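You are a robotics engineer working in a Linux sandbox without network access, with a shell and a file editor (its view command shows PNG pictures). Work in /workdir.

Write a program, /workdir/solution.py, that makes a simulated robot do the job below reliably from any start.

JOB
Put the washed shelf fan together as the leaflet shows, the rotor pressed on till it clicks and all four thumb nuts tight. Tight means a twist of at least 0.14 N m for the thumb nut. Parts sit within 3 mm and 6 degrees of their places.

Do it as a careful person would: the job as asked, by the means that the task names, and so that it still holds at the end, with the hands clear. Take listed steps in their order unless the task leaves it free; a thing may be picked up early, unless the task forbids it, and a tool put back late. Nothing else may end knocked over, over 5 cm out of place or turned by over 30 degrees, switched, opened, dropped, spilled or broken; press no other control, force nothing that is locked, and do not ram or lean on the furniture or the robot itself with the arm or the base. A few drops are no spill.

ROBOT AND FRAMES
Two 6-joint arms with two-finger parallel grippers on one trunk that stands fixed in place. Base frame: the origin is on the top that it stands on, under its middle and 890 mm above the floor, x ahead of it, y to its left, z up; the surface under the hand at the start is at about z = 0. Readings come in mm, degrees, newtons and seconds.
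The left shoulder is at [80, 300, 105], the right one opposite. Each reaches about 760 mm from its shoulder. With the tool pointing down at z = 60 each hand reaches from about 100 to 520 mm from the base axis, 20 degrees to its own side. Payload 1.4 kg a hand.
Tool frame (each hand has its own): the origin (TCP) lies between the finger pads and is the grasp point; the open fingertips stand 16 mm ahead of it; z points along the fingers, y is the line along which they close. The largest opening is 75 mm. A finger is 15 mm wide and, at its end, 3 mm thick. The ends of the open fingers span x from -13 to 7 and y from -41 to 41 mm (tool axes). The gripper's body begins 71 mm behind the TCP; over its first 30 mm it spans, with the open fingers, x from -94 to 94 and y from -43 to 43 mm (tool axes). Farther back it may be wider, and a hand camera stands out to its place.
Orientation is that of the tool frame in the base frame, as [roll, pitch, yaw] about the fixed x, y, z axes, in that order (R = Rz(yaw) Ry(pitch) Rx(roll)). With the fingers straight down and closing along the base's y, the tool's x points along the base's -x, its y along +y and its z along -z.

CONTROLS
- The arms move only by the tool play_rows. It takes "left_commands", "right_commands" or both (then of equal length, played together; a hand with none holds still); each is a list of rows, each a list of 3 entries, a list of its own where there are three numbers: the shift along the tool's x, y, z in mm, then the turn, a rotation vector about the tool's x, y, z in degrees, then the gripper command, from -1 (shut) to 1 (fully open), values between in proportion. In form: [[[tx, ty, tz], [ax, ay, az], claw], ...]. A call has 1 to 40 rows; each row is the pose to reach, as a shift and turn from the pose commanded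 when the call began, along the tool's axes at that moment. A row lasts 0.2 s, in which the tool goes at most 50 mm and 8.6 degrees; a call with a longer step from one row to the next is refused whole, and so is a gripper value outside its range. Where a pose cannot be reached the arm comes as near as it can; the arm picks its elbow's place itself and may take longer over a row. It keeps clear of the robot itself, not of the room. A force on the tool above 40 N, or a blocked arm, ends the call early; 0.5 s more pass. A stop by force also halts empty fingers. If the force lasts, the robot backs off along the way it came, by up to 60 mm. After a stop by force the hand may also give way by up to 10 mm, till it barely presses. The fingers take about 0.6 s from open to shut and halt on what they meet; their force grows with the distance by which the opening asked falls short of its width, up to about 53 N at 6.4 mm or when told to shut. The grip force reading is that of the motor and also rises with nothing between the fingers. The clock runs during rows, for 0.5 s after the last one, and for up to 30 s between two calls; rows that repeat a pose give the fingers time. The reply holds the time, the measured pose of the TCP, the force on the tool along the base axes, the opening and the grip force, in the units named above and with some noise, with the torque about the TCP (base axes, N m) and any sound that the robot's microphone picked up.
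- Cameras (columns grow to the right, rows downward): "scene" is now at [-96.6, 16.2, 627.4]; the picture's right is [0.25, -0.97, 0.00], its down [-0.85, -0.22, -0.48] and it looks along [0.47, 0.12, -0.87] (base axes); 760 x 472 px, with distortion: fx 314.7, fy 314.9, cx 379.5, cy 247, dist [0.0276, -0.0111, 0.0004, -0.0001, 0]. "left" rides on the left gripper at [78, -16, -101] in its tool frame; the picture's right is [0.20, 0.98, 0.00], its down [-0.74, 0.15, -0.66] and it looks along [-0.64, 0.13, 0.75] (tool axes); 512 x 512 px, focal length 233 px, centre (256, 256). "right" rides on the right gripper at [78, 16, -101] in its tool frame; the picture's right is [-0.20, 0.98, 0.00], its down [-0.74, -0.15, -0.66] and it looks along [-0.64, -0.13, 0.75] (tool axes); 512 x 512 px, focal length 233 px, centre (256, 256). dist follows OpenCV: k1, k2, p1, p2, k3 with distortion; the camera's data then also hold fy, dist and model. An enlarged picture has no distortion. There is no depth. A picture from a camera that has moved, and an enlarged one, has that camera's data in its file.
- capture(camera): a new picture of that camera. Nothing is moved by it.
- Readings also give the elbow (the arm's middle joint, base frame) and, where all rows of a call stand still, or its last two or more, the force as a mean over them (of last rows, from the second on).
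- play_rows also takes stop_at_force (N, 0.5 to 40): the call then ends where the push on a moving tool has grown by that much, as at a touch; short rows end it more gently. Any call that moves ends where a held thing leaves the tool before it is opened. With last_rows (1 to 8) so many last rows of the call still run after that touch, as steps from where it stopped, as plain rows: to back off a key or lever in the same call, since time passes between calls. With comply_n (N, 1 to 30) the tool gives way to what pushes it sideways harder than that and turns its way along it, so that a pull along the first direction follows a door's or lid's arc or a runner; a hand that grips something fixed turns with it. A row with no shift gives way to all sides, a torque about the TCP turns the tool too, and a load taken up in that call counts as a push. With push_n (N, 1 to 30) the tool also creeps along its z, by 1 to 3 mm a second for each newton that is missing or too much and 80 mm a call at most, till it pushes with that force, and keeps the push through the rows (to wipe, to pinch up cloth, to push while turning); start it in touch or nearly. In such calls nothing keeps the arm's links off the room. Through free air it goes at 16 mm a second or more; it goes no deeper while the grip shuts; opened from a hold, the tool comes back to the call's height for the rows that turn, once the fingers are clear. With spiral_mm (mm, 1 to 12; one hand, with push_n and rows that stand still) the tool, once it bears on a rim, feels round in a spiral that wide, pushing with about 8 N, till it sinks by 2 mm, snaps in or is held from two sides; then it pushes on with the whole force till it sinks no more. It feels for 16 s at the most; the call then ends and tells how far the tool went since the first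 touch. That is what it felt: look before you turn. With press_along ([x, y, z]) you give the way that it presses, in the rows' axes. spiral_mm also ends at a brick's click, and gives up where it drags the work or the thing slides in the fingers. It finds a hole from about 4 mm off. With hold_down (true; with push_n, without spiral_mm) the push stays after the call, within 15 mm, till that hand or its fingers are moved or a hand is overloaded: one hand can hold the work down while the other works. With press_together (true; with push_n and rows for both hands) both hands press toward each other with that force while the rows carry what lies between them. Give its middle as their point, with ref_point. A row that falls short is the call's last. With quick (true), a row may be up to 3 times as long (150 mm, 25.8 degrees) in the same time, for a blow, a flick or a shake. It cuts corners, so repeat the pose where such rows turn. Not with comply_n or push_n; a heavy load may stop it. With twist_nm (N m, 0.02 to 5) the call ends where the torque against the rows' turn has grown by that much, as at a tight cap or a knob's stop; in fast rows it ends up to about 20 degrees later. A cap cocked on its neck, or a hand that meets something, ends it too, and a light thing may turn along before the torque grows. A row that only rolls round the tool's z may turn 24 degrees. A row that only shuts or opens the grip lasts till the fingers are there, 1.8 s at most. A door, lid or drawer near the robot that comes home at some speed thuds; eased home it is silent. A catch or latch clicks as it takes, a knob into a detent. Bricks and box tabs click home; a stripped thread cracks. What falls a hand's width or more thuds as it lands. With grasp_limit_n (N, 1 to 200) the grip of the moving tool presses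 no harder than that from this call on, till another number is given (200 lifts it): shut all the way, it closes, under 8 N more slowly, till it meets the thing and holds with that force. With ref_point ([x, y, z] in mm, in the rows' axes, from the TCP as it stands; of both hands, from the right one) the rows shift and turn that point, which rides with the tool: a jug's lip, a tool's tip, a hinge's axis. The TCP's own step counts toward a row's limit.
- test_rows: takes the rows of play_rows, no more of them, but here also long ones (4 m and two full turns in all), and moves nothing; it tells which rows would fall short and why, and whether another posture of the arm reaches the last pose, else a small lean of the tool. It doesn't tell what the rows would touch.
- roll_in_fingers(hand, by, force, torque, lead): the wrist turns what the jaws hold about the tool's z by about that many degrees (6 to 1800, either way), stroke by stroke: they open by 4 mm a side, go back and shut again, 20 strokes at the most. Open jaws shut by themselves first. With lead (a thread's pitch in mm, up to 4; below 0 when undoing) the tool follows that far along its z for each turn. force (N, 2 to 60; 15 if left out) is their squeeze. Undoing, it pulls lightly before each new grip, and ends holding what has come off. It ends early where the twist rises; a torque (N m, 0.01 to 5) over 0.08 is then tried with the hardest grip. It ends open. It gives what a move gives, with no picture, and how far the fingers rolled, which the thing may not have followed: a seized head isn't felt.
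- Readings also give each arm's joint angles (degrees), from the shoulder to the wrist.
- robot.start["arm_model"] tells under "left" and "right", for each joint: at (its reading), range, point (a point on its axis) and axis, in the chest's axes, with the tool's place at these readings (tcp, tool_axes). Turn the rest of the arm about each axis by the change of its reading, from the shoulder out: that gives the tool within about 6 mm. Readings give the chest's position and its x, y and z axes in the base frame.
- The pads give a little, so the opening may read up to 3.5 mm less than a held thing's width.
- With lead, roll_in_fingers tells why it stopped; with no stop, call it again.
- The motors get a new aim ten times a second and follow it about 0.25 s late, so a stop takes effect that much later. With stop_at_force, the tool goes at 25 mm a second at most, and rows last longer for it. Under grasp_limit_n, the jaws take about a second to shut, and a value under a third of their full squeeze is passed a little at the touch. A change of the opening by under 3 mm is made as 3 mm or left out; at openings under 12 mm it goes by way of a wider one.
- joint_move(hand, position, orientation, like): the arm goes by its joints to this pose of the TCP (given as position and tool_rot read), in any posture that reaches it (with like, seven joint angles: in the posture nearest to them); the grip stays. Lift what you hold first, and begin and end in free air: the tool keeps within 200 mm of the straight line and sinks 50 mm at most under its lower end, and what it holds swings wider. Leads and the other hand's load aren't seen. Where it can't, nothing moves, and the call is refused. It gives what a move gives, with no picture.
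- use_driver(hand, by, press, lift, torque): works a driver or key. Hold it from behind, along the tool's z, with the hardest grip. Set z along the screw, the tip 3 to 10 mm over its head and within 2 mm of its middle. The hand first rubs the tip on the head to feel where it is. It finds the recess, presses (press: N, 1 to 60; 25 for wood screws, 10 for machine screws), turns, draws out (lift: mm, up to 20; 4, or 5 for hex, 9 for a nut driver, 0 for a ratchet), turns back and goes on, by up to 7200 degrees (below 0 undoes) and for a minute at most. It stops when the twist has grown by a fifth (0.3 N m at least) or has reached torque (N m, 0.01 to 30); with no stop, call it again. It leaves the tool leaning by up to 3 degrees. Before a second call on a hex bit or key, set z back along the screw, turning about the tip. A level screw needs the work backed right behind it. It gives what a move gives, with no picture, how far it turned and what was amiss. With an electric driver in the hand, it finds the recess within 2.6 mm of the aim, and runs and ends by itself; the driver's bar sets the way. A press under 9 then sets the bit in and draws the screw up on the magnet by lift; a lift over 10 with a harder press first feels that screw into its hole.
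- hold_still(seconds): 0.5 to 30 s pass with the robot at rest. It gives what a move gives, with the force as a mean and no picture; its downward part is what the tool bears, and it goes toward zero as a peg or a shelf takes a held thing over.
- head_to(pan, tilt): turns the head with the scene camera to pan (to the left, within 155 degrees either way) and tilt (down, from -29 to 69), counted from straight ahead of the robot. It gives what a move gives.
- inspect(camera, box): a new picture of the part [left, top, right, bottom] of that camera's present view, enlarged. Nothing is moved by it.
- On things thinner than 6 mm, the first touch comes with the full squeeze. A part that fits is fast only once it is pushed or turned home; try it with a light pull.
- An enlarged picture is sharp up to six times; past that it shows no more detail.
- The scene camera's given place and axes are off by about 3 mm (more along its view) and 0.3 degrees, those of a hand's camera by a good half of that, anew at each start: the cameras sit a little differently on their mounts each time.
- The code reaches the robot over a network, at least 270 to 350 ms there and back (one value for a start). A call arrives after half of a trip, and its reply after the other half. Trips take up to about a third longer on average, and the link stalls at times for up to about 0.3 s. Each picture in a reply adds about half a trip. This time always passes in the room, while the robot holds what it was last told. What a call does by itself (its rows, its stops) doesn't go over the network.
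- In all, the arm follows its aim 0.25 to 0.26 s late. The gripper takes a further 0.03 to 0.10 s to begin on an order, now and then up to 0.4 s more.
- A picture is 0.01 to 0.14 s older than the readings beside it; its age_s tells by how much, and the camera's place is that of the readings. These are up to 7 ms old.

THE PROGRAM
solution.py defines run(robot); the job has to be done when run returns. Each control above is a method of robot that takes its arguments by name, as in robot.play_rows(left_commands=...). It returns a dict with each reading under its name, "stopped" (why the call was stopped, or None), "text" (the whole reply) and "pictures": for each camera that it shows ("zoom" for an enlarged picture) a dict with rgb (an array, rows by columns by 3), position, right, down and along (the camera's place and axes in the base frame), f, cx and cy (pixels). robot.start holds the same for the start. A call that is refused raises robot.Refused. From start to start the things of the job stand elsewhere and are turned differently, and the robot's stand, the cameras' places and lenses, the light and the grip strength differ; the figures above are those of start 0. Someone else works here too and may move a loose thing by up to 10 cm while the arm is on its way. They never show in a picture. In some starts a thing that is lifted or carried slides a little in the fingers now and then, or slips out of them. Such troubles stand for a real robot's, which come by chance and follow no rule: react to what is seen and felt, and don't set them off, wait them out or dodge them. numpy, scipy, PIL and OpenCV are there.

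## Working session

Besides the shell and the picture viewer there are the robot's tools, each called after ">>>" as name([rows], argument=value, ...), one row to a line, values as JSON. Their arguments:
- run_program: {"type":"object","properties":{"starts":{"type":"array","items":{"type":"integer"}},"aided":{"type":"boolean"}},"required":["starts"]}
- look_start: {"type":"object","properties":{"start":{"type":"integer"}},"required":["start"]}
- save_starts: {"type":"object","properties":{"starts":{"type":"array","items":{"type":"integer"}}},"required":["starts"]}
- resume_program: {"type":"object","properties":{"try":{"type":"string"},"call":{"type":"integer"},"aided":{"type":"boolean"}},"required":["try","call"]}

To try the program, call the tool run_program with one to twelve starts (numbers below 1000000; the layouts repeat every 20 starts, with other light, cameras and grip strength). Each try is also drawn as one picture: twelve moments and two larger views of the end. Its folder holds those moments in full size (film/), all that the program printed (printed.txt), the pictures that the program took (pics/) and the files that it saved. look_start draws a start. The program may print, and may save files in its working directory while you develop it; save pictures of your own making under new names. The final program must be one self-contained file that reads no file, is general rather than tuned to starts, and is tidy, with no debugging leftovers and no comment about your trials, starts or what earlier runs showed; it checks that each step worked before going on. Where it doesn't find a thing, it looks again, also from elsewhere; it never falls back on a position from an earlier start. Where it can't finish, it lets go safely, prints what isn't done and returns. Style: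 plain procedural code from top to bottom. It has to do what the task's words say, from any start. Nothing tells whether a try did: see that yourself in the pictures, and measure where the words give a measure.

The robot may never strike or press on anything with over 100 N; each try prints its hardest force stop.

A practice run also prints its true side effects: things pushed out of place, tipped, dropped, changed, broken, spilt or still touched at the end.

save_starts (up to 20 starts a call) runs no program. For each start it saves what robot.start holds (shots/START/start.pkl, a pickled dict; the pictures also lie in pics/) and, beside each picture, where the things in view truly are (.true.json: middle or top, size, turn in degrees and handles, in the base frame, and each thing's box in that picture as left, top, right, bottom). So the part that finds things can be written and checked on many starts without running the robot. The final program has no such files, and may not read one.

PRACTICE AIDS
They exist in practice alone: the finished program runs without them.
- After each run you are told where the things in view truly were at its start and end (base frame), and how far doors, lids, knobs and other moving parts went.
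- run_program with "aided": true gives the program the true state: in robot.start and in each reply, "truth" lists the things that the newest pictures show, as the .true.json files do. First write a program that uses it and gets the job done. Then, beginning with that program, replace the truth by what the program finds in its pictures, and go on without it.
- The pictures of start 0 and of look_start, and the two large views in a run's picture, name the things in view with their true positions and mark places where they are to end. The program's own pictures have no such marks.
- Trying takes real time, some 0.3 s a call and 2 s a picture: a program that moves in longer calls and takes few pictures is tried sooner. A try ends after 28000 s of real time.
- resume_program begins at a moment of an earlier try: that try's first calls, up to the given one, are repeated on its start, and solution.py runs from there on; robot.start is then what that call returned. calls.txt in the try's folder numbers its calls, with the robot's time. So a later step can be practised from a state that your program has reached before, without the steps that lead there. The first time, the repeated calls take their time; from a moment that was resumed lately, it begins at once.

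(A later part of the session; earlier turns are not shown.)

```bash
cd /workdir/runs; cat 019_start42/log.txt | cut -c1-190 | sed -n 1,330p
```

```text
   0    0.0       fit 1 fin 0.98 [ 0.9  1.1 -1.7  0.  -0.  -0. ]
   0    0.0       fit 2 fin 0.99 [ 0.   1.3 -1.3  0.   0.  -0. ]
   6    8.8       fit 3 hou+nes 0.52 [-0.6  1.3  0.  -0.  -0.  -0.1]
   7    8.8       fit 4 fil 0.91 [-0.4  1.1  4.5 -0.2 -0.1  9.7]
   7    8.8       filter shares [0.91]
   8    8.8       fit 5 rot 0.94 [-2.  -2.1  2.9 -0.2 -0.3 -8.9]
   8    8.8       fit 6 rot 0.88 [-2.3 -2.8  2.5 10.9 -4.5 -9.1]
   8    8.8       rotor shares [0.94, 0.88]
   9    8.8       fit 7 gua 0.84 [-0.6  1.3  4.  -0.6  0.1 40.9]
   9    8.8       guard shares [0.84]
  10    8.8       fit 8 nut 0.91 [-3.7 -1.1  3.5 -0.2  0.3 -0. ]
  10    8.8       fit 9 nut 0.58 [ 2.6 -0.7 -5.3  0.2  0.2 -0. ]
  10    8.8       fit 10 nut 0.50 [ -2.4  -2.4   1.4 -18.9  -1.5   0.3]
  10    8.8      nut shares [0.91, 0.58, 0.5]
  11    8.8       fit 11 nut 0.94 [-1.9 -0.5  2.3  0.2 -0.3 -0. ]
  11    8.8       fit 12 nut 0.57 [ 1.3 -0.4 -4.1 -0.3 -0.2 -0. ]
  11    8.8       fit 13 nut 0.34 [  0.5   2.8  15.9 159.6   0.1   0.6]
  11    8.8      nut shares [0.94, 0.57, 0.34]
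  12    8.8       fit 14 nut 0.87 [-2.2 -0.7  1.8 -0.3 -0.2 -0. ]
  12    8.8       fit 15 nut 0.53 [-1.   0.2 -1.5  0.1 -0.8 -0. ]
  12    8.8       fit 16 nut 0.67 [ -3.4  -2.1   1.9 -18.5  -1.    0.2]
  12    8.8      nut shares [0.87, 0.53, 0.67]
  13    8.8       fit 17 nut 0.63 [ 0.  -0.1 -0.9 -0.2  0.4  0. ]
  13    8.8       fit 18 nut 0.86 [-1.7  0.8 -0.2  0.   0.   0. ]
  13    8.8       fit 19 nut 0.63 [   0.3   -8.6   13.9 -120.4   -0.     0. ]
  13    8.8      nut shares [0.63, 0.86, 0.63]
  13    8.8    survey [('filter', array([ 226., -201.,   17.]), 0), ('rotor', array([296., 221.,  15.]), 0), ('guard', array([ 425., -214.,   16.]), 1), ('nut', array([403., 158.,  12.]), 0)
  13    8.8 PLAN rotor left 0.7 [296.5 220.7  14.9] direct
  15   27.3       fit 20 hou+nes 0.80 [-4.6 -9.8  2.4 -2.8 -1.   1.6]
  15   27.3    anchor left [-4.6 -9.8  2.4 -2.8 -1.   1.6] bias [-0.6  4.3 -6.8  5.3  0.5 -2.4]
  17   30.0       fit 21 hou+nes 0.78 [ 0.6 -0.9  1.3  0.2 -0.   0.2]
  17   30.0    anchor left [ 0.6 -1.   1.2  0.2 -0.   0.2] bias [-0.7  3.8 -5.5  4.5  0.3 -2.6]
  19   31.9       fit 22 hou+nes 0.79 [ 0.2 -0.2  0.2  0.   0.  -0. ]
  19   31.9    anchor left [ 0.2 -0.2  0.2 -0.   0.1 -0. ] bias [-0.7  3.6 -5.3  4.3  0.4 -2.6]
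  21   36.3       fit 23 rot 0.90 [ 5.7  2.3  6.9  0.8  0.8 -0. ]
  22   38.4       settle [-0.6  0.8 -3. ] [0.1 0.2 0. ]
  23   39.7       settle [-0.9  0.2 -0.8] [-0.1 -0.2  0. ]
  24   39.7       fit 24 rot 0.89 [ 0.7 -0.5 -0.2 -0.   0.  -0.1]
  25   41.6       settle [ 0.8 -0.5 -0.9] [ 0.  -0.1 -0. ]
  26   41.6       fit 25 rot 0.85 [ 0.2 -0.4 -0.8 -0.   0.1 -0. ]
  26   41.6    grasp error [-0.4 -0.2  0.1 -0.  -0.2  0. ]
  29   46.2       fit 26 rot 0.90 [-0.1 -0.2 -0.1 -0.  -0.  -0. ]
  29   46.2    held 40.2 [ 0.3 -0.  -0.3  0.   0.2 -0.1]
  31   51.0       fit 27 rot 0.89 [-0.1 -0.4  0.1  0.1  0.   0.1]
  32   52.9       settle [ 0.5 -0.   0.1] [ 0.1  0.2 -0. ]
  33   54.8    gate 34 [ 0.3  0.6 22.8  0.2  0.2  0.1] 27.8 [ 2.8 -2.2 -0.4]
  34   56.0       settle [-0.3  0.4 -1. ] [ 0.1  0.3 -0.1]
  35   57.7    gate 22 [ 1.4  0.3 12.2  0.1 -0.2  0.2] 17.2 [ 1.2 -1.  -1. ]
  37   60.8       touch 3 3.6 [ 1.5 -1.1  4.2]
  38   62.0    rests [ 1.2 -0.6  1.2 -0.1 -0.4  0. ]
  42   73.5       fit 28 hou+nes 0.64 [-6.2  3.1 -0.4  0.4  1.2 -1.9]
  42   73.5    anchor right [-6.4  3.  -0.3  0.3  1.3 -1.9] bias [-0.1 -0.4  0.6 -0.9  0.5 -2.3]
  44   76.3       fit 29 hou+nes 0.81 [-2.3  1.1  0.1  0.1 -0.   0.3]
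  44   76.3    anchor right [-2.3  1.   0.2  0.  -0.   0.3] bias [-0.5 -0.1  0.1 -0.7  0.6 -2.3]
  45   76.3       fit 30 rot 0.89 [-0.2  0.   1.4  0.  -0.2 12.3]
  45   76.3    seen rotor 0.89 [-0.   0.1  6. ] [-0.2 -0.   6.4] 0.2
  46   79.7       settle [ 1.   0.3 -0.2] [-0.  -0.1  0.1]
  47   81.3    press 0 [-1.1 -0.1 -2.1 -0.  -0.1 -0.1] [0.8 1.2 3.2] 
  48   82.9    press 7 [-1.  -0.1 -1.5 -0.  -0.7 -0. ] [1.2 0.1 6.8] 
  49   84.6    press 14 [-1.  -0.2 -1.2 -0.  -0.9 -0.1] [ 2.   1.7 10.2] 
  50   86.3    press 21 [-0.8 -0.2 -0.9  0.  -1.4  0. ] [ 1.3  1.5 13.8] 
  51   88.0    press 28 [-0.8 -0.  -0.7 -0.1 -1.9 -0. ] [ 0.8  0.4 16.7] 
  52   89.7    press 35 [-0.9 -0.1 -0.3 -0.1 -2.3 -0.1] [ 0.3  1.  18.4] 
  53   91.4    [play_rows] None ['heard: snap']
  53   91.4    press 42 [-0.4 -0.1  1.  -0.1 -2.5 -0.1] [-0.1  0.8 20.9] heard: snap
  54   93.0 DONE rotor
CKPT 1 call 54
  54   93.0 PLAN filter right 1.5 [ 225.8 -201.5   16.5] direct
  56   96.5       fit 31 hou+nes 0.78 [ 0.5 -0.4  0.4  0.  -0.1 -0. ]
  56   96.5    anchor right [ 0.5 -0.3  0.5  0.1 -0.2  0. ] bias [-0.4  0.1 -0.  -0.6  0.5 -2.2]
  58   98.6       fit 32 hou+nes 0.79 [ 0.5 -0.4 -0.7 -0.2  0.1 -0.1]
  58   98.6    anchor right [ 0.5 -0.3 -0.6 -0.1  0.1 -0.1] bias [-0.4 -0.1  0.1 -0.6  0.5 -2.3]
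  60  102.7       fit 33 fil 0.91 [ 0.5 -0.5 -4.3  0.4  0.3 -0.1]
  61  105.1       settle [ 0.2  0.7 -0.4] [-0.   0.4  0.2]
  62  105.1       fit 34 fil 0.90 [ 0.5  0.  -0.1  0.  -0.  -0. ]
  63  107.1       settle [ 0.6  0.2 -0.3] [-0.1  0.   0.3]
  64  107.1       fit 35 fil 0.88 [-0.4 -0.3 -0.1 -0.1  0.  -0.1]
  64  107.1    grasp error [ 0.1 -0.   0.4  0.1 -0.1 -0.2]
  67  111.3       fit 36 fil 0.96 [ 0.6  0.   0.4 -0.1  0.2  0.4]
  67  111.3    held 2.8 [-0.2  0.1 -0.6  0.1 -0.1 -0. ]
  69  115.5       fit 37 fil 0.93 [-0.4  0.2  0.1 -0.  -0.2 -0. ]
  70  117.5       settle [-0.2  0.3 -1.7] [-0.2  0.1 -0.1]
  71  118.7       settle [-0.3  0.2 -1.2] [-0.1  0.2  0.2]
  72  120.0       settle [-0.8 -0.2 -1. ] [-0.2  0.3 -0.1]
  73  121.2       settle [-0.4  0.3 -0. ] [0.1 0.1 0.3]
  74  123.1    gate 64 [ 0.2  0.4 20.4  0.  -0.1  0.1] 58.4 [2.5 1.3 1.5]
  76  126.6       touch 3 3.8 [3.7 2.5 1.3]
  77  127.9    rests [ 1.2 -0.3  0.7 -0.2 -0.4 -0. ]
  80  133.1       fit 38 fil+hou+nes 0.77 [ 0.3  1.1  0.8  0.2  0.1 -0. ]
  80  133.1    anchor right [ 0.   0.8  1.  -0.1  0.1 -0.1] bias [-0.4 -0.5  0.9 -1.2  0.5 -2.4]
  81  133.1       fit 39 fil 0.85 [ 0.5  0.  -0.3  0.1  0.1 -0. ]
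  81  133.1    seen filter 0.85 [ 0.1 -0.2 38.4] [ 0.5  0.  37.7] 0.2
  81  133.1 DONE filter
CKPT 2 call 81
  81  133.1 PLAN guard right 0.3 [ 425.5 -214.4   16. ] direct
  83  136.7       fit 40 fil+hou+nes 0.67 [ 0.7 -0.6 -0.4 -0.1 -0.3 -0.2]
  83  136.7    anchor right [ 0.5 -0.7 -0.3 -0.2 -0.2 -0.2] bias [-0.5 -0.4  0.7 -1.1  0.2 -2.5]
  85  138.7       fit 41 fil+hou+nes 0.63 [ 0.8  0.6 -0.3  0.8 -0.2  0.2]
  85  138.7    anchor right [ 0.3  0.2  0.2  0.5 -0.1  0.1] bias [-0.3  0.1  0.  -0.5  0.6 -2.3]
  87  143.1       fit 42 gua 0.11 [  4.1 -22.9   1.9   0.7  -2.3   5.7]
  87  143.1 MISHAP guard the guard isn't where it was
  91  149.7       fit 43 fil+gua+hou+nes 0.48 [ 0.4 -0.7 -0.6 -0.2  0.1 -0.1]
  91  149.7    anchor right [ 0.1 -0.9 -0.4 -0.4  0.2 -0.1] bias [-0.2 -0.5  0.9 -1.2  0.4 -2.4]
  92  149.7       fit 44 gua 0.22 [-0.9  1.2 -1.8 -0.9 -0.5 -1.1]
  92  149.7    seen guard 0.22 [-0.9  1.4 47.1] [-1.   1.3 47.2] 1.0
  97  156.8       fit 45 gua 0.81 [-0.5  1.1  3.2 -0.7  0.3 38. ]
  97  156.8       guard shares [0.81]
  97  156.8    survey [('nut', array([403., 158.,  12.]), 0), ('nut', array([210.,  66.,  12.]), 0), ('nut', array([541., 177.,  -0.]), 0), ('nut', array([425., 258.,  15.]), 180), ('guard',
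  97  156.8 PLAN guard right 0.3 [ 328.3 -228.5   15.2] direct
  99  164.1       fit 46 fil+hou+nes 0.69 [-0.3  0.7 -0.3  0.2 -0.1  0.2]
  99  164.1    anchor right [-0.4  0.5 -0.1  0.1 -0.   0.1] bias [-0.3 -0.4  0.6 -1.   0.4 -2.5]
 101  166.1       fit 47 fil+hou+nes 0.65 [-0.1  0.2  0.4 -0.1 -0.1  0.1]
 101  166.1    anchor right [-0.2  0.2  0.5 -0.1 -0.1  0.1] bias [-0.5 -0.4  0.8 -1.1  0.3 -2.5]
 103  170.3       fit 48 gua 0.85 [ 0.2  1.1 -3.8  0.5 -0.6  0.2]
 104  172.8       settle [-0.4 -0.6 -0.5] [ 0.1  0.2 -0.3]
 105  172.8       fit 49 gua 0.83 [-0.   0.3 -0.3 -0.  -0.1  0.1]
 106  174.9       settle [-0.2  1.9 -1.1] [-0.   0.1  0.3]
 107  176.2       settle [-0.5  1.1 -1. ] [-0.1  0.1  0.2]
 108  177.5       settle [ 0.6 -0.   1.5] [ 0.2 -0.4 -0.1]
 109  177.5       fit 50 gua 0.84 [ 0.1 -0.1  0.2 -0.   0.1 -0.1]
 109  177.5    grasp error [-0.7 -0.5 -1.2 -0.1 -0.5  0. ]
 112  181.7       fit 51 gua 0.82 [-0.8 -0.2  0.3 -0.  -0.2 -0.2]
 112  181.7    held 29.4 [0.8 0.  1.4 0.2 0.5 0.1]
 114  186.1       fit 52 gua 0.79 [ 0.1 -0.  -0.5  0.3  0.3 -0.1]
 115  188.2       settle [ 3.  -1.9  2.6] [ 0.2 -0.1 -0.3]
 116  189.4       settle [ 2.1 -0.4  2.4] [ 0.1 -0.1 -0.2]
 117  190.7       settle [0.8 1.1 0.7] [ 0.2 -0.2  0.1]
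 118  191.9       settle [-0.2  0.1  0.2] [-0.1  0.1  0.1]
 119  193.8    gate 64 [ 0.7 -0.6  9.9 -0.1  0.   0. ] 58.9 [2.3 0.7 1. ]
 121  196.9       touch 3 2.8 [2.4 2.2 5.8]
 122  198.4       touch 7 6.6 [1.7 1.7 8. ]
 123  199.7    rests [ 0.1  0.3  0.2 -0.2 -0.2  0. ]
 126  203.4       fit 53 fil+gua+hou+nes 0.73 [-0.2  0.8 -0.1  0.5 -0.2  0.3]
 126  203.4    anchor right [-0.4  0.7  0.1  0.3 -0.   0.2] bias [-0.4 -0.   0.2 -0.7  0.5 -2.3]
 127  203.4       fit 54 gua 0.82 [-0.1 -0.1  0.2  0.2 -0.1  0.1]
 127  203.4    seen guard 0.82 [ 0.  -0.1 49. ] [-0.1 -0.2 49.2] 0.2
 127  203.4 DONE guard
CKPT 3 call 127
 127  203.4 PLAN nut right 0.1 [210.3  66.2  11.5] direct
 129  208.6       fit 55 nut 0.95 [ 2.1  0.1  2.3 -0.1  0.2  0. ]
 129  208.6       fit 56 nut 0.59 [-2.5  0.7 -4.   0.8  0.6  0. ]
 129  208.6       fit 57 nut 0.42 [ -0.1 -10.8  -0.4 -59.8   0.2  -0.1]
 129  208.6      nut shares [0.95, 0.59, 0.42]
 130  211.2       settle [ 2.2 -0.4 -0.3] [ 0.2 -0.2 -0.2]
 131  212.5       settle [ 1.6 -0.5 -1.5] [ 0.  -0.1 -0.1]
 132  212.5       fit 58 nut 0.92 [-1.6  0.4 -1.2 -0.6  0.2  0. ]
 133  214.4       settle [-1.   0.4  1.1] [ 0.1 -0.1  0.1]
 134  215.7       settle [-0.6 -0.4 -0.7] [-0.1  0.  -0. ]
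 135  215.7       fit 59 nut 0.92 [-0.  -0.   0.2 -0.4  0.1  0. ]
 135  215.7    grasp error [ 0.4 -0.1  0.8  0.1 -0.3  0. ]
 138  219.7       fit 60 nut 0.70 [ 0.2  0.4 -0.4  0.   0.3  0. ]
 138  219.7    held 18.9 [-0.7 -0.1 -0.5 -0.3  0.3 -0.1]
 140  224.1       fit 61 fil+gua+hou+nes 0.73 [-0.8 -0.2  0.5 -0.2  0.3 -0.1]
 140  224.1    anchor right [-0.8 -0.3  0.6 -0.3  0.3 -0. ] bias [-0.5 -0.4  0.9 -1.4  0.5 -2.4]
 142  226.2       fit 62 fil+gua+hou+nes 0.73 [ 0.1 -0.  -0.6  0.   0.  -0. ]
 142  226.2    anchor right [ 0.1 -0.1 -0.5 -0.   0.  -0. ] bias [-0.5 -0.4  0.8 -1.3  0.5 -2.4]
 143  226.2       fit 63 nut 0.70 [-0.  -0.2  0.3 -0.1 -0.  -0. ]
 144  229.1       settle [ 1.4  1.  -0. ] [-0.  -0.  -0.1]
 145  230.3       settle [0.7 0.3 0.3] [ 0.1 -0.1 -0. ]
 146  232.1    gate 64 [ 0.1 -0.4  5.6 -0.4  0.1 -0.1] 56.6 [-0.6 -0.1  1.3]
 148  234.8       touch 3 1.3 [2.2 1.3 0.2]
 149  236.2       touch 7 4.9 [1.  0.1 4. ]
 150  237.5    rests [-0.1 -0.2 -1.7  0.1  0.1 -0.1]
 153  244.3       fit 64 fil+gua+hou+nes 0.66 [ 0.5  1.   0.5  0.2 -0.2 -0. ]
 153  244.3    anchor right [ 0.5  0.9  0.6  0.2 -0.2 -0. ] bias [-0.6 -0.3  0.7 -1.1  0.5 -2.5]
 154  244.3       fit 65 nut 0.92 [ 0.4  0.1  1.8 -0.3  0.2 -0. ]
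 154  244.3    seen nut 0.92 [ 0.3  0.3 55.6] [ 0.4  0.2 55.8] 0.4
 155  247.8       settle [ 2.8 -1.5 -1.8] [-0.3  0.  -0.1]
 156  249.0       settle [ 0.9 -1.   0.4] [-0.   0.1  0.1]
 157  253.9    stroke False False 200 [-0.8 -0.9 62.3] [2.3 2.7 1.4] [-0.2  0.1  0. ] 19.2 0.17
 159  263.5    stroke False False 200 [-0.8 -1.5 62.4] [2.6 1.  1.6] [-0.1  0.   0. ] 18.9 -0.1
 161  272.7    stroke False False 200 [-0.7 -1.2 62. ] [2.  1.7 1.8] [ 0.  -0.1  0.1] 19.2 0.2
 163  282.6    stroke False False 200 [-1.2 -0.2 61.2] [1.2 1.6 0.5] [ 0.1 -0.1  0. ] 19.2 0.52
 165  291.7    stroke False False 200 [-1.4 -0.  62.3] [2.9 2.8 0.7] [-0.1  0.1  0. ] 19.2 0.5
 167  301.1    stroke False False 200 [-1.  -0.6 61.4] [2.5 2.5 1.4] [-0.1  0.1  0. ] 19.2 0.54
 169  308.1    stroke False True 50 [-0.7  0.1 62.2] [0.5 1.7 1.6] [-0.  -0.1 -0. ] 19.2 0.0
 171  318.0    stroke True False 90 [-1.4 -1.3 61.4] [-2.4 -0.3  0.9] [-0.1 -0.1  0. ] 18.9 0.59
 173  326.6    stroke False False 200 [-1.1 -0.7 62.5] [1.  2.1 0.9] [-0.  -0.1  0.1] 18.9 0.84
 175  336.4    stroke False False 200 [-1.8 -0.1 62. ] [1.8 2.7 0.8] [-0.1  0.   0.1] 19.2 0.98
 177  345.5    stroke False False 200 [-1.3 -0.8 61.9] [1.5 2.  1.3] [-0.1  0.1  0. ] 19.2 0.85
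 179  352.4    stroke False True 55 [-0.9 -0.4 62.1] [1.3 1.7 0.6] [ 0.  -0.1 -0.1] 19.2 0.0
 181  362.6    stroke True False 90 [-1.  -0.3 62.9] [-2.3 -1.1  0.9] [-0.  -0.1  0.1] 18.5 0.58
 183  369.8    stroke False True 100 [-0.9  0.1 62.2] [-0.8 -0.7  0.2] [ 0.  -0.  -0.1] 18.9 0.0
 185  375.7    stroke True True 15 [ 0.3 -0.5 63.2] [0.6 1.6 1.3] [ 0.1 -0.1 -0.1] 18.5 0.0
 188  378.9       fit 66 fil+gua+hou+nes 0.67 [-0.7  1.2 -0.4  0.4  0.1  0.6]
 188  378.9    anchor right [-0.8  1.1 -0.3  0.3  0.1  0.6] bias [-0.4 -0.1  0.3 -0.8  0.8 -1.8]
 189  378.9       fit 67 nut 0.88 [ 0.5 -0.  -1.4 -0.7 -0.2  0. ]
 189  378.9    seen nut 0.88 [ 0.4  0.2 52.4] [ 0.4  0.1 52.6] 0.8
 189  378.9 DONE nut
CKPT 4 call 189
 189  378.9 PLAN nut left 0.6 [402.9 157.6  11.5] direct
 192  391.0       fit 68 nut 0.99 [2.1 4.3 2.6 0.2 0.7 0. ]
 192  391.0       fit 69 nut 0.61 [-2.1  4.3 -5.9 -0.1  0.8 -0. ]
 192  391.0       fit 70 nut 0.51 [-4.2 -4.1 -3.5  0.  -0.8  0. ]
 192  391.0      nut shares [0.99, 0.61, 0.51]
 193  393.4       settle [ 2.4  2.9 -1.1] [-0.1 -0.1  0.3]
 194  394.6       settle [ 2.2  2.1 -0.5] [-0.1 -0.1  0.2]
 195  394.6       fit 71 nut 0.93 [-0.3 -1.3  0.4  0.2  0.5 -0. ]
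 196  396.7       settle [ 0.7  0.5 -0. ] [0.  0.1 0.1]
 197  396.7       fit 72 nut 0.97 [ 0.2 -0.5 -1.  -0.2  0.   0. ]
 197  396.7    grasp error [-0.1  0.8 -0.9 -0.2  0.1  0. ]
 200  400.9       fit 73 nut 0.95 [0.1 0.3 0.1 0.5 0.1 0. ]
 200  400.9    held 19.2 [-0.  -0.1  0.6 -0.2  0.1  0. ]
 202  405.3       fit 74 fil+gua+hou+nes 0.58 [-0.1  2.9 -0.3  0.2 -0.5  0.2]
 202  405.3    anchor left [-0.2  2.8 -0.3  0.2 -0.4  0.2] bias [-0.6  4.7 -7.   5.2 -0.  -2.6]
 204  407.6       fit 75 fil+gua+hou+nes 0.64 [ 0.4 -0.4  0.9 -0.1  0.4 -0.2]
 204  407.6    anchor left [ 0.2 -0.4  1.1 -0.1  0.6 -0.3] bias [-0.4  3.7 -5.4  4.1  0.6 -2.2]
 205  407.6       fit 76 nut 0.98 [-0.1  0.   0.1  0.1 -0.  -0. ]
 206  410.4       settle [-0.3 -0.6  2.5] [ 0.1 -0.1 -0.2]
 207  411.6       settle [ 0.3  0.3 -2.3] [0.  0.1 0. ]
 208  412.8       settle [ 0.5 -0.1 -0.8] [-0.  -0.1  0.2]
 209  414.4    gate 64 [ 2.  -0.2 12.7 -0.2 -1.1  0.1] 63.7 [ 2.4 -1.5  3.4]
 210  417.9    spiral [ 2.3  0.2 11.9 -0.  -0.7 -0.1] 62.9 [-3.3  2.7  0.2]
 211  421.4    spiral [ 2.2 -0.3 11.7 -0.2 -0.6  0.1] 62.7 [-3.2  2.5  1.2]
 212  424.8    spiral [ 2.2  1.  12.2  0.2 -0.6  0. ] 63.2 [ 0.2 -0.1  0.2]
 215  427.7       fit 77 fil+gua+hou+nes 0.62 [ 0.8  0.6 -1.1  0.1 -0.5  0.4]
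 215  427.7    anchor left [ 0.7  0.4 -1.2  0.1 -0.5  0.4] bias [-0.5  4.5 -6.7  5.1  0.1 -2.6]
 217  429.9       fit 78 fil+gua+hou+nes 0.60 [ 0.5 -0.4  0.7  0.1 -0.4 -0. ]
 217  429.9    anchor left [ 0.4 -0.5  0.7  0.1 -0.2 -0.1] bias [-0.6  4.4 -6.4  5.  -0.1 -2.6]
 218  429.9       fit 79 nut 0.98 [-0.1 -0.1 -0.   0.  -0.  -0. ]
 219  432.7       settle [ 0.2 -0.1  0.8] [-0.1  0.1 -0.1]
 220  434.5    gate 64 [ 0.1  0.4  6.9 -0.  -0.1  0.2] 57.9 [ 2.8 -1.4  1.1]
 222  437.2       touch 3 2.2 [ 2.5 -0.3  0.4]
 223  438.7       touch 7 5.7 [ 3.3 -3.6  2.7]
 224  440.0    rests [ 0.8  0.2 -1.3 -0.1 -0.4  0. ]
 227  446.6       fit 80 fil+gua+hou+nes 0.75 [-4.3  3.7 -0.6 -0.   1.1  0. ]
 227  446.6    anchor left [-4.3  3.7 -0.6  0.   1.   0. ] bias [-0.2  4.8 -7.6  4.9  0.5 -2.2]
 228  446.6       fit 81 nut 0.89 [ 0.5  0.5  1.4  0.2 -0.1 -0. ]
 228  446.6    seen nut 0.89 [ 0.3 -0.1 56.3] [ 0.5  0.4 55.4] 0.3
 229  450.4       settle [ 1.3 -1.4  3. ] [-0.1 -0.3 -0. ]
 230  451.6       settle [ 0.2  0.5 -2.7] [0.2 0.2 0.2]
 231  457.7    stroke False False 200 [-0.2 -5.2 60.7] [ 2.9 -2.5 -0.5] [-0.  0.  0.] 19.2 0.05
 233  463.8    stroke False True 0 [ 2.1 -1.9 62. ] [-0.8  0.3  1. ] [0.1 0.1 0. ] 19.2 0.0
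 235  473.3    stroke True False 90 [ 2.4 -2.1 60.1] [-4.2  3.2 -1.6] [-0.  -0.2  0.1] 18.9 -0.55
 237  482.9    stroke False False 200 [ 1.6 -4.  63.3] [ 3.2 -2.4 -0.1] [0.1 0.1 0.1] 19.2 -0.07
 239  493.4    stroke False False 200 [ 0.3 -4.8 62.5] [ 2.3 -1.4 -0.5] [-0.1  0.1  0.1] 19.2 -0.28
 241  502.5    stroke False False 200 [ 1.4 -4.2 63.1] [ 4.2 -3.3  2.4] [0.  0.1 0.1] 18.9 -0.18
 243  508.9    stroke False True 0 [ 2.5 -1.5 62.7] [ 0.3 -0.5  0.6] [-0.1 -0.   0. ] 19.2 0.0
 245  518.1    stroke True False 90 [ 1.4 -1.7 59.7] [-2.5  3.   0. ] [-0.1 -0.   0. ] 18.9 -0.63
 247  523.4    stroke False True 0 [ 2.5 -1.6 63.6] [ 0.1 -0.7  1.3] [ 0.  -0.1 -0.1] 19.2 0.0
 249  530.9    stroke True False 90 [ 0.9 -1.9 60.8] [-4.3  3.5 -0.2] [0. 0. 0.] 18.9 -0.69
 251  539.3    stroke False True 180 [ 1.1 -4.2 62.2] [-2.1  2.7 -0.2] [ 0.1  0.1 -0. ] 19.2 0.0
 253  550.7    stroke True False 90 [ 1.3 -1.4 60.9] [-2.1  3.6 -0.3] [-0.  -0.   0.1] 18.5 -0.48
 255  558.9    stroke False True 200 [ 0.5 -5.2 61.1] [ 1.4  0.1 -1. ] [0.1 0.1 0. ] 18.9 0.0
 257  565.2    stroke True True 10 [ 1.2 -1.9 63.2] [ 2.2 -1.1  1.4] [ 0.1 -0.  -0. ] 19.2 0.0
 260  568.5       fit 82 fil+gua+hou+nes 0.74 [-1.5 -0.1  0.1 -0.1  0.2 -0.2]
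 260  568.5    anchor left [-1.5 -0.1  0.1 -0.1  0.2 -0.2] bias [-0.2  5.  -7.8  5.   0.7 -2. ]
 261  568.5       fit 83 nut 0.92 [ 0.3 -0.  -0.9 -0.3  0.4  0. ]
 261  568.5    seen nut 0.92 [ 0.2 -0.1 53.3] [ 0.3  0.  53.1] 0.4
 261  568.5 DONE nut
CKPT 5 call 261
 261  568.5 PLAN nut left 1.2 [541.  177.4  -0.5] direct
 263  574.0       fit 84 nut 0.98 [-3.7  4.6 -4.3 -0.4  0.6  0. ]
 263  574.0       fit 85 nut 0.61 [ 3.4  4.8  1.5  0.5  0.7 -0. ]
 263  574.0       fit 86 nut 0.61 [  0.8  -0.9  21.9 158.9   0.2   1.3]
 263  574.0      nut shares [0.98, 0.61, 0.61]
 264  576.6       settle [-0.3  1.6 -2.6] [0.1 0.3 0.3]
 265  577.9       settle [-0.6  1.  -1.7] [0.  0.3 0.3]
 266  577.9       fit 87 nut 0.91 [ 3.1 -1.1  1.4  0.3 -0.3 -0. ]
 267  579.9       settle [ 1.2 -1.   3.2] [-0.3 -0.2  0. ]
 268  581.1       settle [-1.8  0.6 -2.9] [ 0.2  0.5 -0.4]
 269  582.4       settle [-1.1  0.1 -1.8] [-0.   0.2 -0.3]
 270  582.4       fit 88 nut 0.97 [-0.1 -0.2  0.2  0.3  0.  -0. ]
 270  582.4    grasp error [1.3 0.4 1.9 0.3 0.2 0.3]
 273  586.5       fit 89 nut 0.97 [ 0.4  0.1  0.6  0.3 -0.3 -0. ]
 273  586.5    held 18.9 [-1.  -0.2 -1.6 -0.6 -0.3  0. ]
 275  591.6       fit 90 fil+gua+hou+nes 0.58 [  5.1 -12.3   7.1  -0.9  -0.1  -0.1]
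 275  591.6    anchor left [  4.8 -12.    7.4  -0.7  -0.   -0.1] bias [-0.5  3.  -3.8  3.5  1.1 -2.3]
 277  594.2       fit 91 fil+gua+hou+nes 0.64 [-0.3  0.8  0.8  0.6 -0.2  0.2]
 277  594.2    anchor left [-0.5  1.1  1.   0.7 -0.2  0.2] bias [-0.9  2.7 -3.   2.6  0.4 -2.8]
 278  594.2       fit 92 nut 0.96 [-0.1 -0.2  0.4 -0.3 -0.   0. ]
 279  597.0       settle [ 1.1 -0.7 -0.8] [-0.  -0.3 -0.1]
 280  598.4       settle [-0.5  0.5 -0.1] [ 0.2  0.1 -0.2]
 281  600.2    gate 64 [ 1.6 -0.2 13.2  0.  -0.5 -0.1] 64.2 [ 2.1 -2.4  5.6]
 282  603.7    spiral [ 1.9 -0.  13.1  0.  -0.9 -0.1] 64.1 [-1.5  1.6  1.7]
 283  607.2    spiral [ 1.9 -0.2 13.5 -0.4 -0.9 -0.1] 64.5 [-0.5 -1.4  3.3]
 284  610.7    spiral [ 1.9  0.3 13.5 -0.3 -0.6  0. ] 64.5 [-0.8 -1.9  2.7]
 287  613.6       fit 93 fil+gua+hou+nes 0.65 [-0.1 -0.3 -0.1 -0.  -0.   0. ]
 287  613.6    anchor left [-0.4  0.3  0.4 -0.1  0.  -0.2] bias [-0.8  2.9 -3.2  2.7  0.5 -2.5]
 289  615.8       fit 94 fil+gua+hou+nes 0.64 [ 0.4 -1.1  0.1  0.  -0.1  0.2]
 289  615.8    anchor left [ 0.2 -0.7  0.3  0.1 -0.1  0.2] bias [-1.   2.6 -2.8  2.4  0.3 -2.8]
 290  615.8       fit 95 nut 0.97 [-0.1 -0.1  0.2 -0.2  0.   0. ]
 291  618.7       settle [ 0.3 -1.4  2.8] [-0.3 -0.2 -0.3]
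 292  620.0       settle [ 0.1 -0.3 -0.7] [-0.  -0.2  0.2]
 293  621.6    gate 64 [ 1.4 -0.6 12.6 -0.1 -0.6  0.1] 63.6 [ 1.2 -3.   6.7]
 294  625.1    spiral [ 1.6  0.2 13.2  0.1 -1.   0.1] 64.2 [ 0.5 -2.4  2.7]
 295  628.6    spiral [ 1.5 -0.3 13.1 -0.3 -0.8  0. ] 64.1 [ 0.3 -0.9  0.7]
 296  632.0    spiral [ 1.7 -0.  13.  -0.4 -0.3  0.1] 64.0 [-0.6 -1.1  3.2]
 299  634.8       fit 96 fil+gua+hou+nes 0.64 [ 0.5 -0.1 -0.2 -0.1 -0.2  0. ]
 299  634.8    anchor left [ 0.4  0.1 -0.1  0.  -0.1  0. ] bias [-1.   2.7 -2.9  2.5  0.2 -2.8]
 301  637.0       fit 97 fil+gua+hou+nes 0.63 [ 0.1 -0.2 -0.7 -0.1  0.  -0. ]
 301  637.0    anchor left [-0.1 -0.  -0.6 -0.   0.  -0. ] bias [-1.   2.7 -3.   2.7  0.3 -2.8]
 302  637.0       fit 98 nut 0.98 [ 0.1 -0.   0.  -0.1 -0.   0. ]
 303  640.0       settle [-0.1 -0.   1.1] [ 0.1 -0.2 -0.1]
 304  641.8    gate 64 [ 1.1 -0.6 13.  -0.  -0.5 -0.1] 64.0 [ 1.4 -1.6  8.3]
 305  645.3    spiral [ 1.4 -0.2 13.8  0.1 -0.7 -0.1] 64.8 [ 0.  -0.2  2.1]
 306  648.8    spiral [ 1.5 -0.5 13.8 -0.6 -0.5 -0.2] 64.8 [ 1.  -1.3  4.1]
 307  652.3    spiral [ 1.6 -0.3 13.6 -0.6 -0.3 -0.2] 64.6 [ 0.6 -1.4  4.4]
 309  655.3 MISHAP nut the nut won't go on
 312  662.5       touch -4 0.1 [ 4.1 -1.7  0.5]
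 313  663.9       touch 0 -1.0 [ 4.  -1.2 -0.2]
 314  665.4       touch 4 1.3 [ 6.7 -2.3  1.1]
 315  666.9       touch 8 4.9 [ 2.1 -0.4  2.2]
 319  674.5       fit 99 fil+gua+hou+nes 0.72 [-2.2  3.2  0.   0.2  0.3 -0.1]
 319  674.5    anchor left [-2.2  3.2  0.   0.3  0.3 -0.1] bias [-0.8  2.9 -3.2  2.2  0.3 -2.6]
 320  674.5       fit 100 nut 0.21 [-7.  -4.7 -0.3  0.2  0.  -0. ]
 320  674.5    seen nut 0.21 [-4.   1.8 40.3] [-7.  -4.7 53.7] 0.2
 320  674.5 PLAN nut left 25.9 [425.3 257.7  15.5] [315.1 169.3  30.7]
 322  683.6       fit 101 nut 0.69 [-4.1  9.4 -9.9  0.5  0.3 -0. ]
 322  683.6       fit 102 nut 0.86 [ 4.1  9.3  7.6 -0.4 -0.2  0. ]
 322  683.6       fit 103 nut 0.30 [ -2.7  -2.2  16.2 120.3   0.2   0.3]
 322  683.6      nut shares [0.69, 0.86, 0.3]
 323  686.4       settle [ 1.3 -1.   1.7] [-0.4  0.2  0.3]
 324  687.6       settle [ 0.2 -1.1 -0.1] [-0.3  0.   0.2]
 325  687.6       fit 104 nut 0.90 [ 0.3  2.   0.1 -0.2  0.1 -0. ]
 326  689.6       settle [-0.2  0.1  2.5] [-0.2 -0.3  0.1]
 327  690.9       settle [-0.2  0.1 -1.2] [-0.2  0.2  0.1]
 328  690.9       fit 105 nut 0.89 [ 0.3 -0.4  0.6 -0.3  0.1  0. ]
 328  690.9    grasp error [-0.9  0.7  1.   0.1  0.4  0. ]
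 331  695.0       fit 106 nut 0.93 [-0.4 -0.1  0.4  0.5 -0.3  0. ]
 331  695.0    held 18.9 [ 0.9  0.1 -0.4  0.1  0.2 -0.1]
 333  705.9       touch -4 -1.0 [ 0.7 -1.6  1.1]
 334  707.3       touch 0 2.6 [-0.4  1.   3.9]
 335  708.8       touch 4 6.2 [0.2 3.4 6.3]
 337  711.6 PLAN nut left 7.8 [313.7 166.2  25.3] [379.9 104.1  30.7]
 339  720.3       fit 107 nut 0.56 [-14.5  -4.   -4.8  -0.6   0.1   0. ]
 339  720.3       fit 108 nut 0.48 [13.8 -3.2  1.3 -0.2  1.   0. ]
 339  720.3       fit 109 nut 0.61 [  4.5  -5.9  21.  -82.3  -0.7   0.6]
 339  720.3      nut shares [0.56, 0.48, 0.61]
 340  723.1       settle [0.2 0.5 0.9] [-0.3 -0.2 -0. ]
```

```bash
cd /workdir; cat dev/fits.py; python dev/fits.py 019_start42 75 78 91 94 97 98; sed -n 330,420p runs/019_start42/log.txt | cut -c1-190
```

```text
import sys; sys.path.insert(0,'/workdir')
from PIL import Image
run=sys.argv[1]; import glob
d=glob.glob(f'/workdir/runs/{run}')[0]
ims=[Image.open(f'{d}/fits/{int(n):03d}.jpg') for n in sys.argv[2:]]
S=int(400 if len(ims)>4 else 512); c=min(len(ims),3 if len(ims)>4 else 2); r=-(-len(ims)//c)
o=Image.new('RGB',(c*S,r*S))
for i,im in enumerate(ims):
    im.thumbnail((S,S)); o.paste(im,(i%c*S,i//c*S))
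o.save('/workdir/pics/m.png')
 340  723.1       settle [0.2 0.5 0.9] [-0.3 -0.2 -0. ]
 341  723.1       fit 110 nut 0.71 [-0.7 -0.8  2.8 -1.5  0.1 -0. ]
 342  725.1       settle [-0.2  1.  -0.7] [ 0.6  0.3 -0.1]
 343  726.4       settle [ 0.9 -0.5  0.1] [-0.  -0.3  0.1]
 344  727.7       settle [0.  0.5 0.6] [-0.  -0.1 -0.1]
 345  727.7       fit 111 nut 0.79 [ 0.6 -0.1 -0.4 -0.9  0.4  0. ]
 345  727.7    grasp error [ 0.4 -0.9 -0.7 -0.4 -0.4  0.8]
 348  731.7       fit 112 nut 0.91 [ 0.9 -1.1 -0.6  0.1 -0.3  0. ]
 348  731.7    held 18.9 [-0.4 -0.1  1.5  0.4  0.1 -0.8]
 350  739.4       touch -4 -1.0 [ 0.  -0.5  0.9]
 351  740.9       touch 0 1.3 [-1.7  0.1  3.9]
 352  742.4       touch 4 4.9 [-1.7  1.1  2.9]
 354  745.1 PLAN nut left 0.1 [378.8  95.9  13.4] direct
 356  750.9       fit 113 nut 0.96 [-3.3  0.9 -4.5 -0.3  0.1  0. ]
 356  750.9       fit 114 nut 0.64 [ 2.9  1.   2.1  0.3  0.1 -0. ]
 356  750.9       fit 115 nut 0.51 [   1.6   -4.5   21.3 -160.5   -0.2    0.9]
 356  750.9      nut shares [0.96, 0.64, 0.51]
 357  753.6       settle [ 0.  -0.  -0.1] [-0.1 -0.1 -0. ]
 358  753.6       fit 116 nut 0.98 [ 0.2 -0.6 -1.3 -0.   0.4 -0. ]
 359  755.6       settle [ 0.2 -1.   0.6] [-0.1  0.2 -0.1]
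 360  756.8       settle [ 0.3  0.2 -0.5] [ 0.2 -0.1  0.1]
 361  756.8       fit 117 nut 0.92 [-0.   0.2  0.9 -0.2  0.1  0. ]
 361  756.8    grasp error [-0.2 -0.1  1.4 -0.4 -0.  -0. ]
 364  760.8       fit 118 nut 0.71 [ 0.4 -0.3 -0.3  0.5 -0.  -0. ]
 364  760.8    held 18.5 [-0.1  0.  -1.1 -0.1  0.2 -0. ]
 366  764.7       fit 119 fil+gua+hou+nes 0.66 [ 1.2 -3.3 -1.  -0.7 -0.2  0.1]
 366  764.7    anchor left [ 1.1 -3.2 -1.  -0.7 -0.1  0. ] bias [-0.8  3.1 -3.8  3.2  0.7 -2.6]
 368  766.9       fit 120 fil+gua+hou+nes 0.65 [ 0.2 -0.1 -0.4  0.1 -0.   0. ]
 368  766.9    anchor left [ 0.1 -0.  -0.3  0.1  0.1  0. ] bias [-0.8  3.  -3.7  3.1  0.7 -2.6]
 369  766.9       fit 121 nut 0.73 [-0.4  0.2  0.4  0.1 -0.  -0. ]
 370  769.9       settle [ 1.1  0.9 -1.3] [-0.  -0.1  0.2]
 371  771.1       settle [ 0.5  0.7 -1.9] [ 0.   0.2 -0.1]
 372  772.4       settle [ 0.   0.7 -0.3] [ 0.2 -0.1  0. ]
 373  774.3    gate 64 [-0.1 -0.   5.3  0.1  0.  -0.1] 56.3 [-0.7  0.7  1.2]
 375  777.0       touch 3 2.0 [ 1.5 -1.7  3.1]
 376  778.5       touch 7 5.7 [ 0.2 -1.4  4.4]
 377  779.7    rests [-0.   0.4 -0.6 -0.1 -0.3 -0.1]
 380  786.1       fit 122 fil+gua+hou+nes 0.72 [-1.7  3.2  0.5  0.6  0.2 -0.1]
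 380  786.1    anchor left [-1.8  3.3  0.5  0.7  0.2 -0.1] bias [-0.8  2.8 -3.1  2.1  0.3 -2.5]
 381  786.1       fit 123 nut 0.92 [ 0.2  0.2  2.  -0.3 -0.  -0. ]
 381  786.1    seen nut 0.92 [ 0.1 -0.  56.5] [ 0.2  0.2 56. ] 0.3
 382  789.9       settle [0.3 0.7 0.7] [-0.1  0.   0. ]
 383  794.8    stroke False False 200 [-0.6 -4.1 62.3] [ 1.8 -3.4  0.5] [0.1 0.2 0. ] 18.9 -0.18
 385  804.7    stroke False False 200 [-1.  -4.  62.7] [ 1.7 -3.1  1.6] [0.2 0.1 0.1] 19.2 -0.27
 387  814.1    stroke False False 200 [-1.2 -4.4 62.2] [ 1.6 -2.8  1.7] [0.1 0.2 0. ] 19.2 -0.24
 389  823.1    stroke False False 200 [-1.4 -4.1 62. ] [ 1.3 -2.   0.7] [0.  0.1 0. ] 18.9 -0.44
 391  831.9    stroke False False 200 [-0.7 -3.7 62.7] [ 0.7 -1.3  0.7] [-0.1  0.   0.1] 19.2 -0.1
 393  841.8    stroke False False 200 [-0.7 -3.7 61.8] [ 1.8 -2.   1.6] [0.  0.1 0.1] 19.2 -0.51
 395  851.3    stroke False False 200 [-1.6 -4.5 61.5] [ 3.  -4.1  1.4] [0.2 0.2 0. ] 18.9 -0.4
 397  861.4    stroke False False 200 [-0.9 -4.1 62. ] [-0.8  0.3  0.2] [-0.1 -0.   0.1] 19.2 -0.48
 399  871.0    stroke False False 200 [-0.9 -3.8 61.9] [ 1.4 -2.2 -0.4] [ 0.  0. -0.] 19.2 -0.28
 401  880.6    stroke False False 200 [-0.2 -3.5 61.7] [ 3.1 -2.3  1.2] [0.  0.1 0. ] 18.9 -0.25
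 403  890.7    stroke False False 200 [-0.3 -3.5 62.8] [ 1.7 -2.8  1.5] [0.  0.1 0.1] 19.2 -0.65
 405  897.4    stroke False True 35 [ 0.6  0.5 61.4] [ 1.3 -1.8  1.9] [ 0.1  0.  -0. ] 19.2 0.0
 407  902.2    stroke True True 5 [ 0.3 -1.1 62.7] [ 1.6 -1.6  0.8] [-0.1 -0.2 -0.1] 18.5 0.0
 410  905.6       fit 124 fil+gua+hou+nes 0.71 [ 0.9  0.1 -0.2 -0.  -0.5  0.4]
 410  905.6    anchor left [ 0.8  0.1 -0.1  0.  -0.5  0.4] bias [-1.   3.2 -3.8  2.6 -0.  -3.2]
 411  905.6       fit 125 nut 0.87 [ 0.2  0.  -1.9 -0.2  0.8 -0. ]
 411  905.6    seen nut 0.87 [ 0.2 -0.1 52.5] [ 0.3  0.1 52.1] 0.8
 411  905.6 DONE nut
CKPT 6 call 411
 411  905.6 MISHAP nut the nut lies where no hand can take it
 416  924.4       fit 126 fil+gua+hou+nes 0.62 [ 0.6 -1.  -0.1  0.   0.3 -0.4]
 416  924.4    anchor right [ 0.7 -1.3  0.  -0.1  0.3 -0.4] bias [-0.1 -0.4  0.9 -1.2  0.9 -1.8]
 417  924.4       fit 127 nut 0.23 [-1.   3.1  0.4 -0.2 -0.3  0. ]
 417  924.4    seen nut 0.23 [ 0.7  0.5 59.1] [-1.1  3.1 54.4] 0.3
 417  924.4 MISHAP nut the nut lies where no hand can take it
 421  933.4       fit 128 fil+gua+hou+nes 0.65 [-0.4  0.8 -0.1  0.2 -0.3  0. ]
 421  933.4    anchor right [-0.4  0.4  0.1  0.  -0.2  0.1] bias [-0.3 -0.1  0.5 -1.   0.8 -1.8]
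 422  933.4       fit 129 nut 0.33 [ 2.4  9.2 -0.2  0.4 -0.5 -0. ]
 422  933.4    seen nut 0.33 [ 5.7  3.4 62.9] [ 2.3  9.2 53.8] 0.6
 422  933.4 MISHAP nut the nut lies where no hand can take it
 426  942.7       fit 130 fil+gua+hou+nes 0.65 [ 0.  -0.2 -0.2  0.   0.1 -0.1]
 426  942.7    anchor right [-0.  -0.4 -0.1 -0.1  0.1 -0. ] bias [-0.2 -0.3  0.7 -1.2  0.8 -1.8]
 427  942.7       fit 131 nut 0.30 [-1.8  3.5 -0.1 -0.3 -0.8 -0. ]
 427  942.7    seen nut 0.3 [ 0.3  0.2 59.7] [-1.9  3.6 53.9] 0.8
 427  942.7 MISHAP nut the nut lies where no hand can take it
 431  951.8       fit 132 fil+gua+hou+nes 0.65 [-0.1  0.5 -0.   0.2 -0.3 -0.1]
 431  951.8    anchor right [ 0.   0.2  0.2  0.1 -0.2  0. ] bias [-0.3 -0.   0.4 -0.9  0.7 -1.9]
 432  951.8       fit 133 nut 0.27 [-0.5 -2.3 -0.9 -0.8  0.1 -0. ]
 432  951.8    seen nut 0.27 [-1.4 -0.9 50.8] [-0.5 -2.2 53.1] 0.8
 432  951.8 MISHAP nut the nut lies where no hand can take it
 436  960.9       fit 134 fil+gua+hou+nes 0.62 [-0.1  0.3 -0.5  0.2  0.1 -0.1]
 436  960.9    anchor right [-0.  -0.  -0.4  0.1  0.1 -0. ] bias [-0.2 -0.1  0.4 -0.9  0.8 -1.8]
 437  960.9       fit 135 nut 0.27 [ 0.8 -9.  -0.2  0.2  0.9  0. ]
 437  960.9    seen nut 0.27 [-3.8 -2.8 40.9] [ 0.9 -9.  53.8] 0.9
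 437  960.9 MISHAP nut the nut lies where no hand can take it
```

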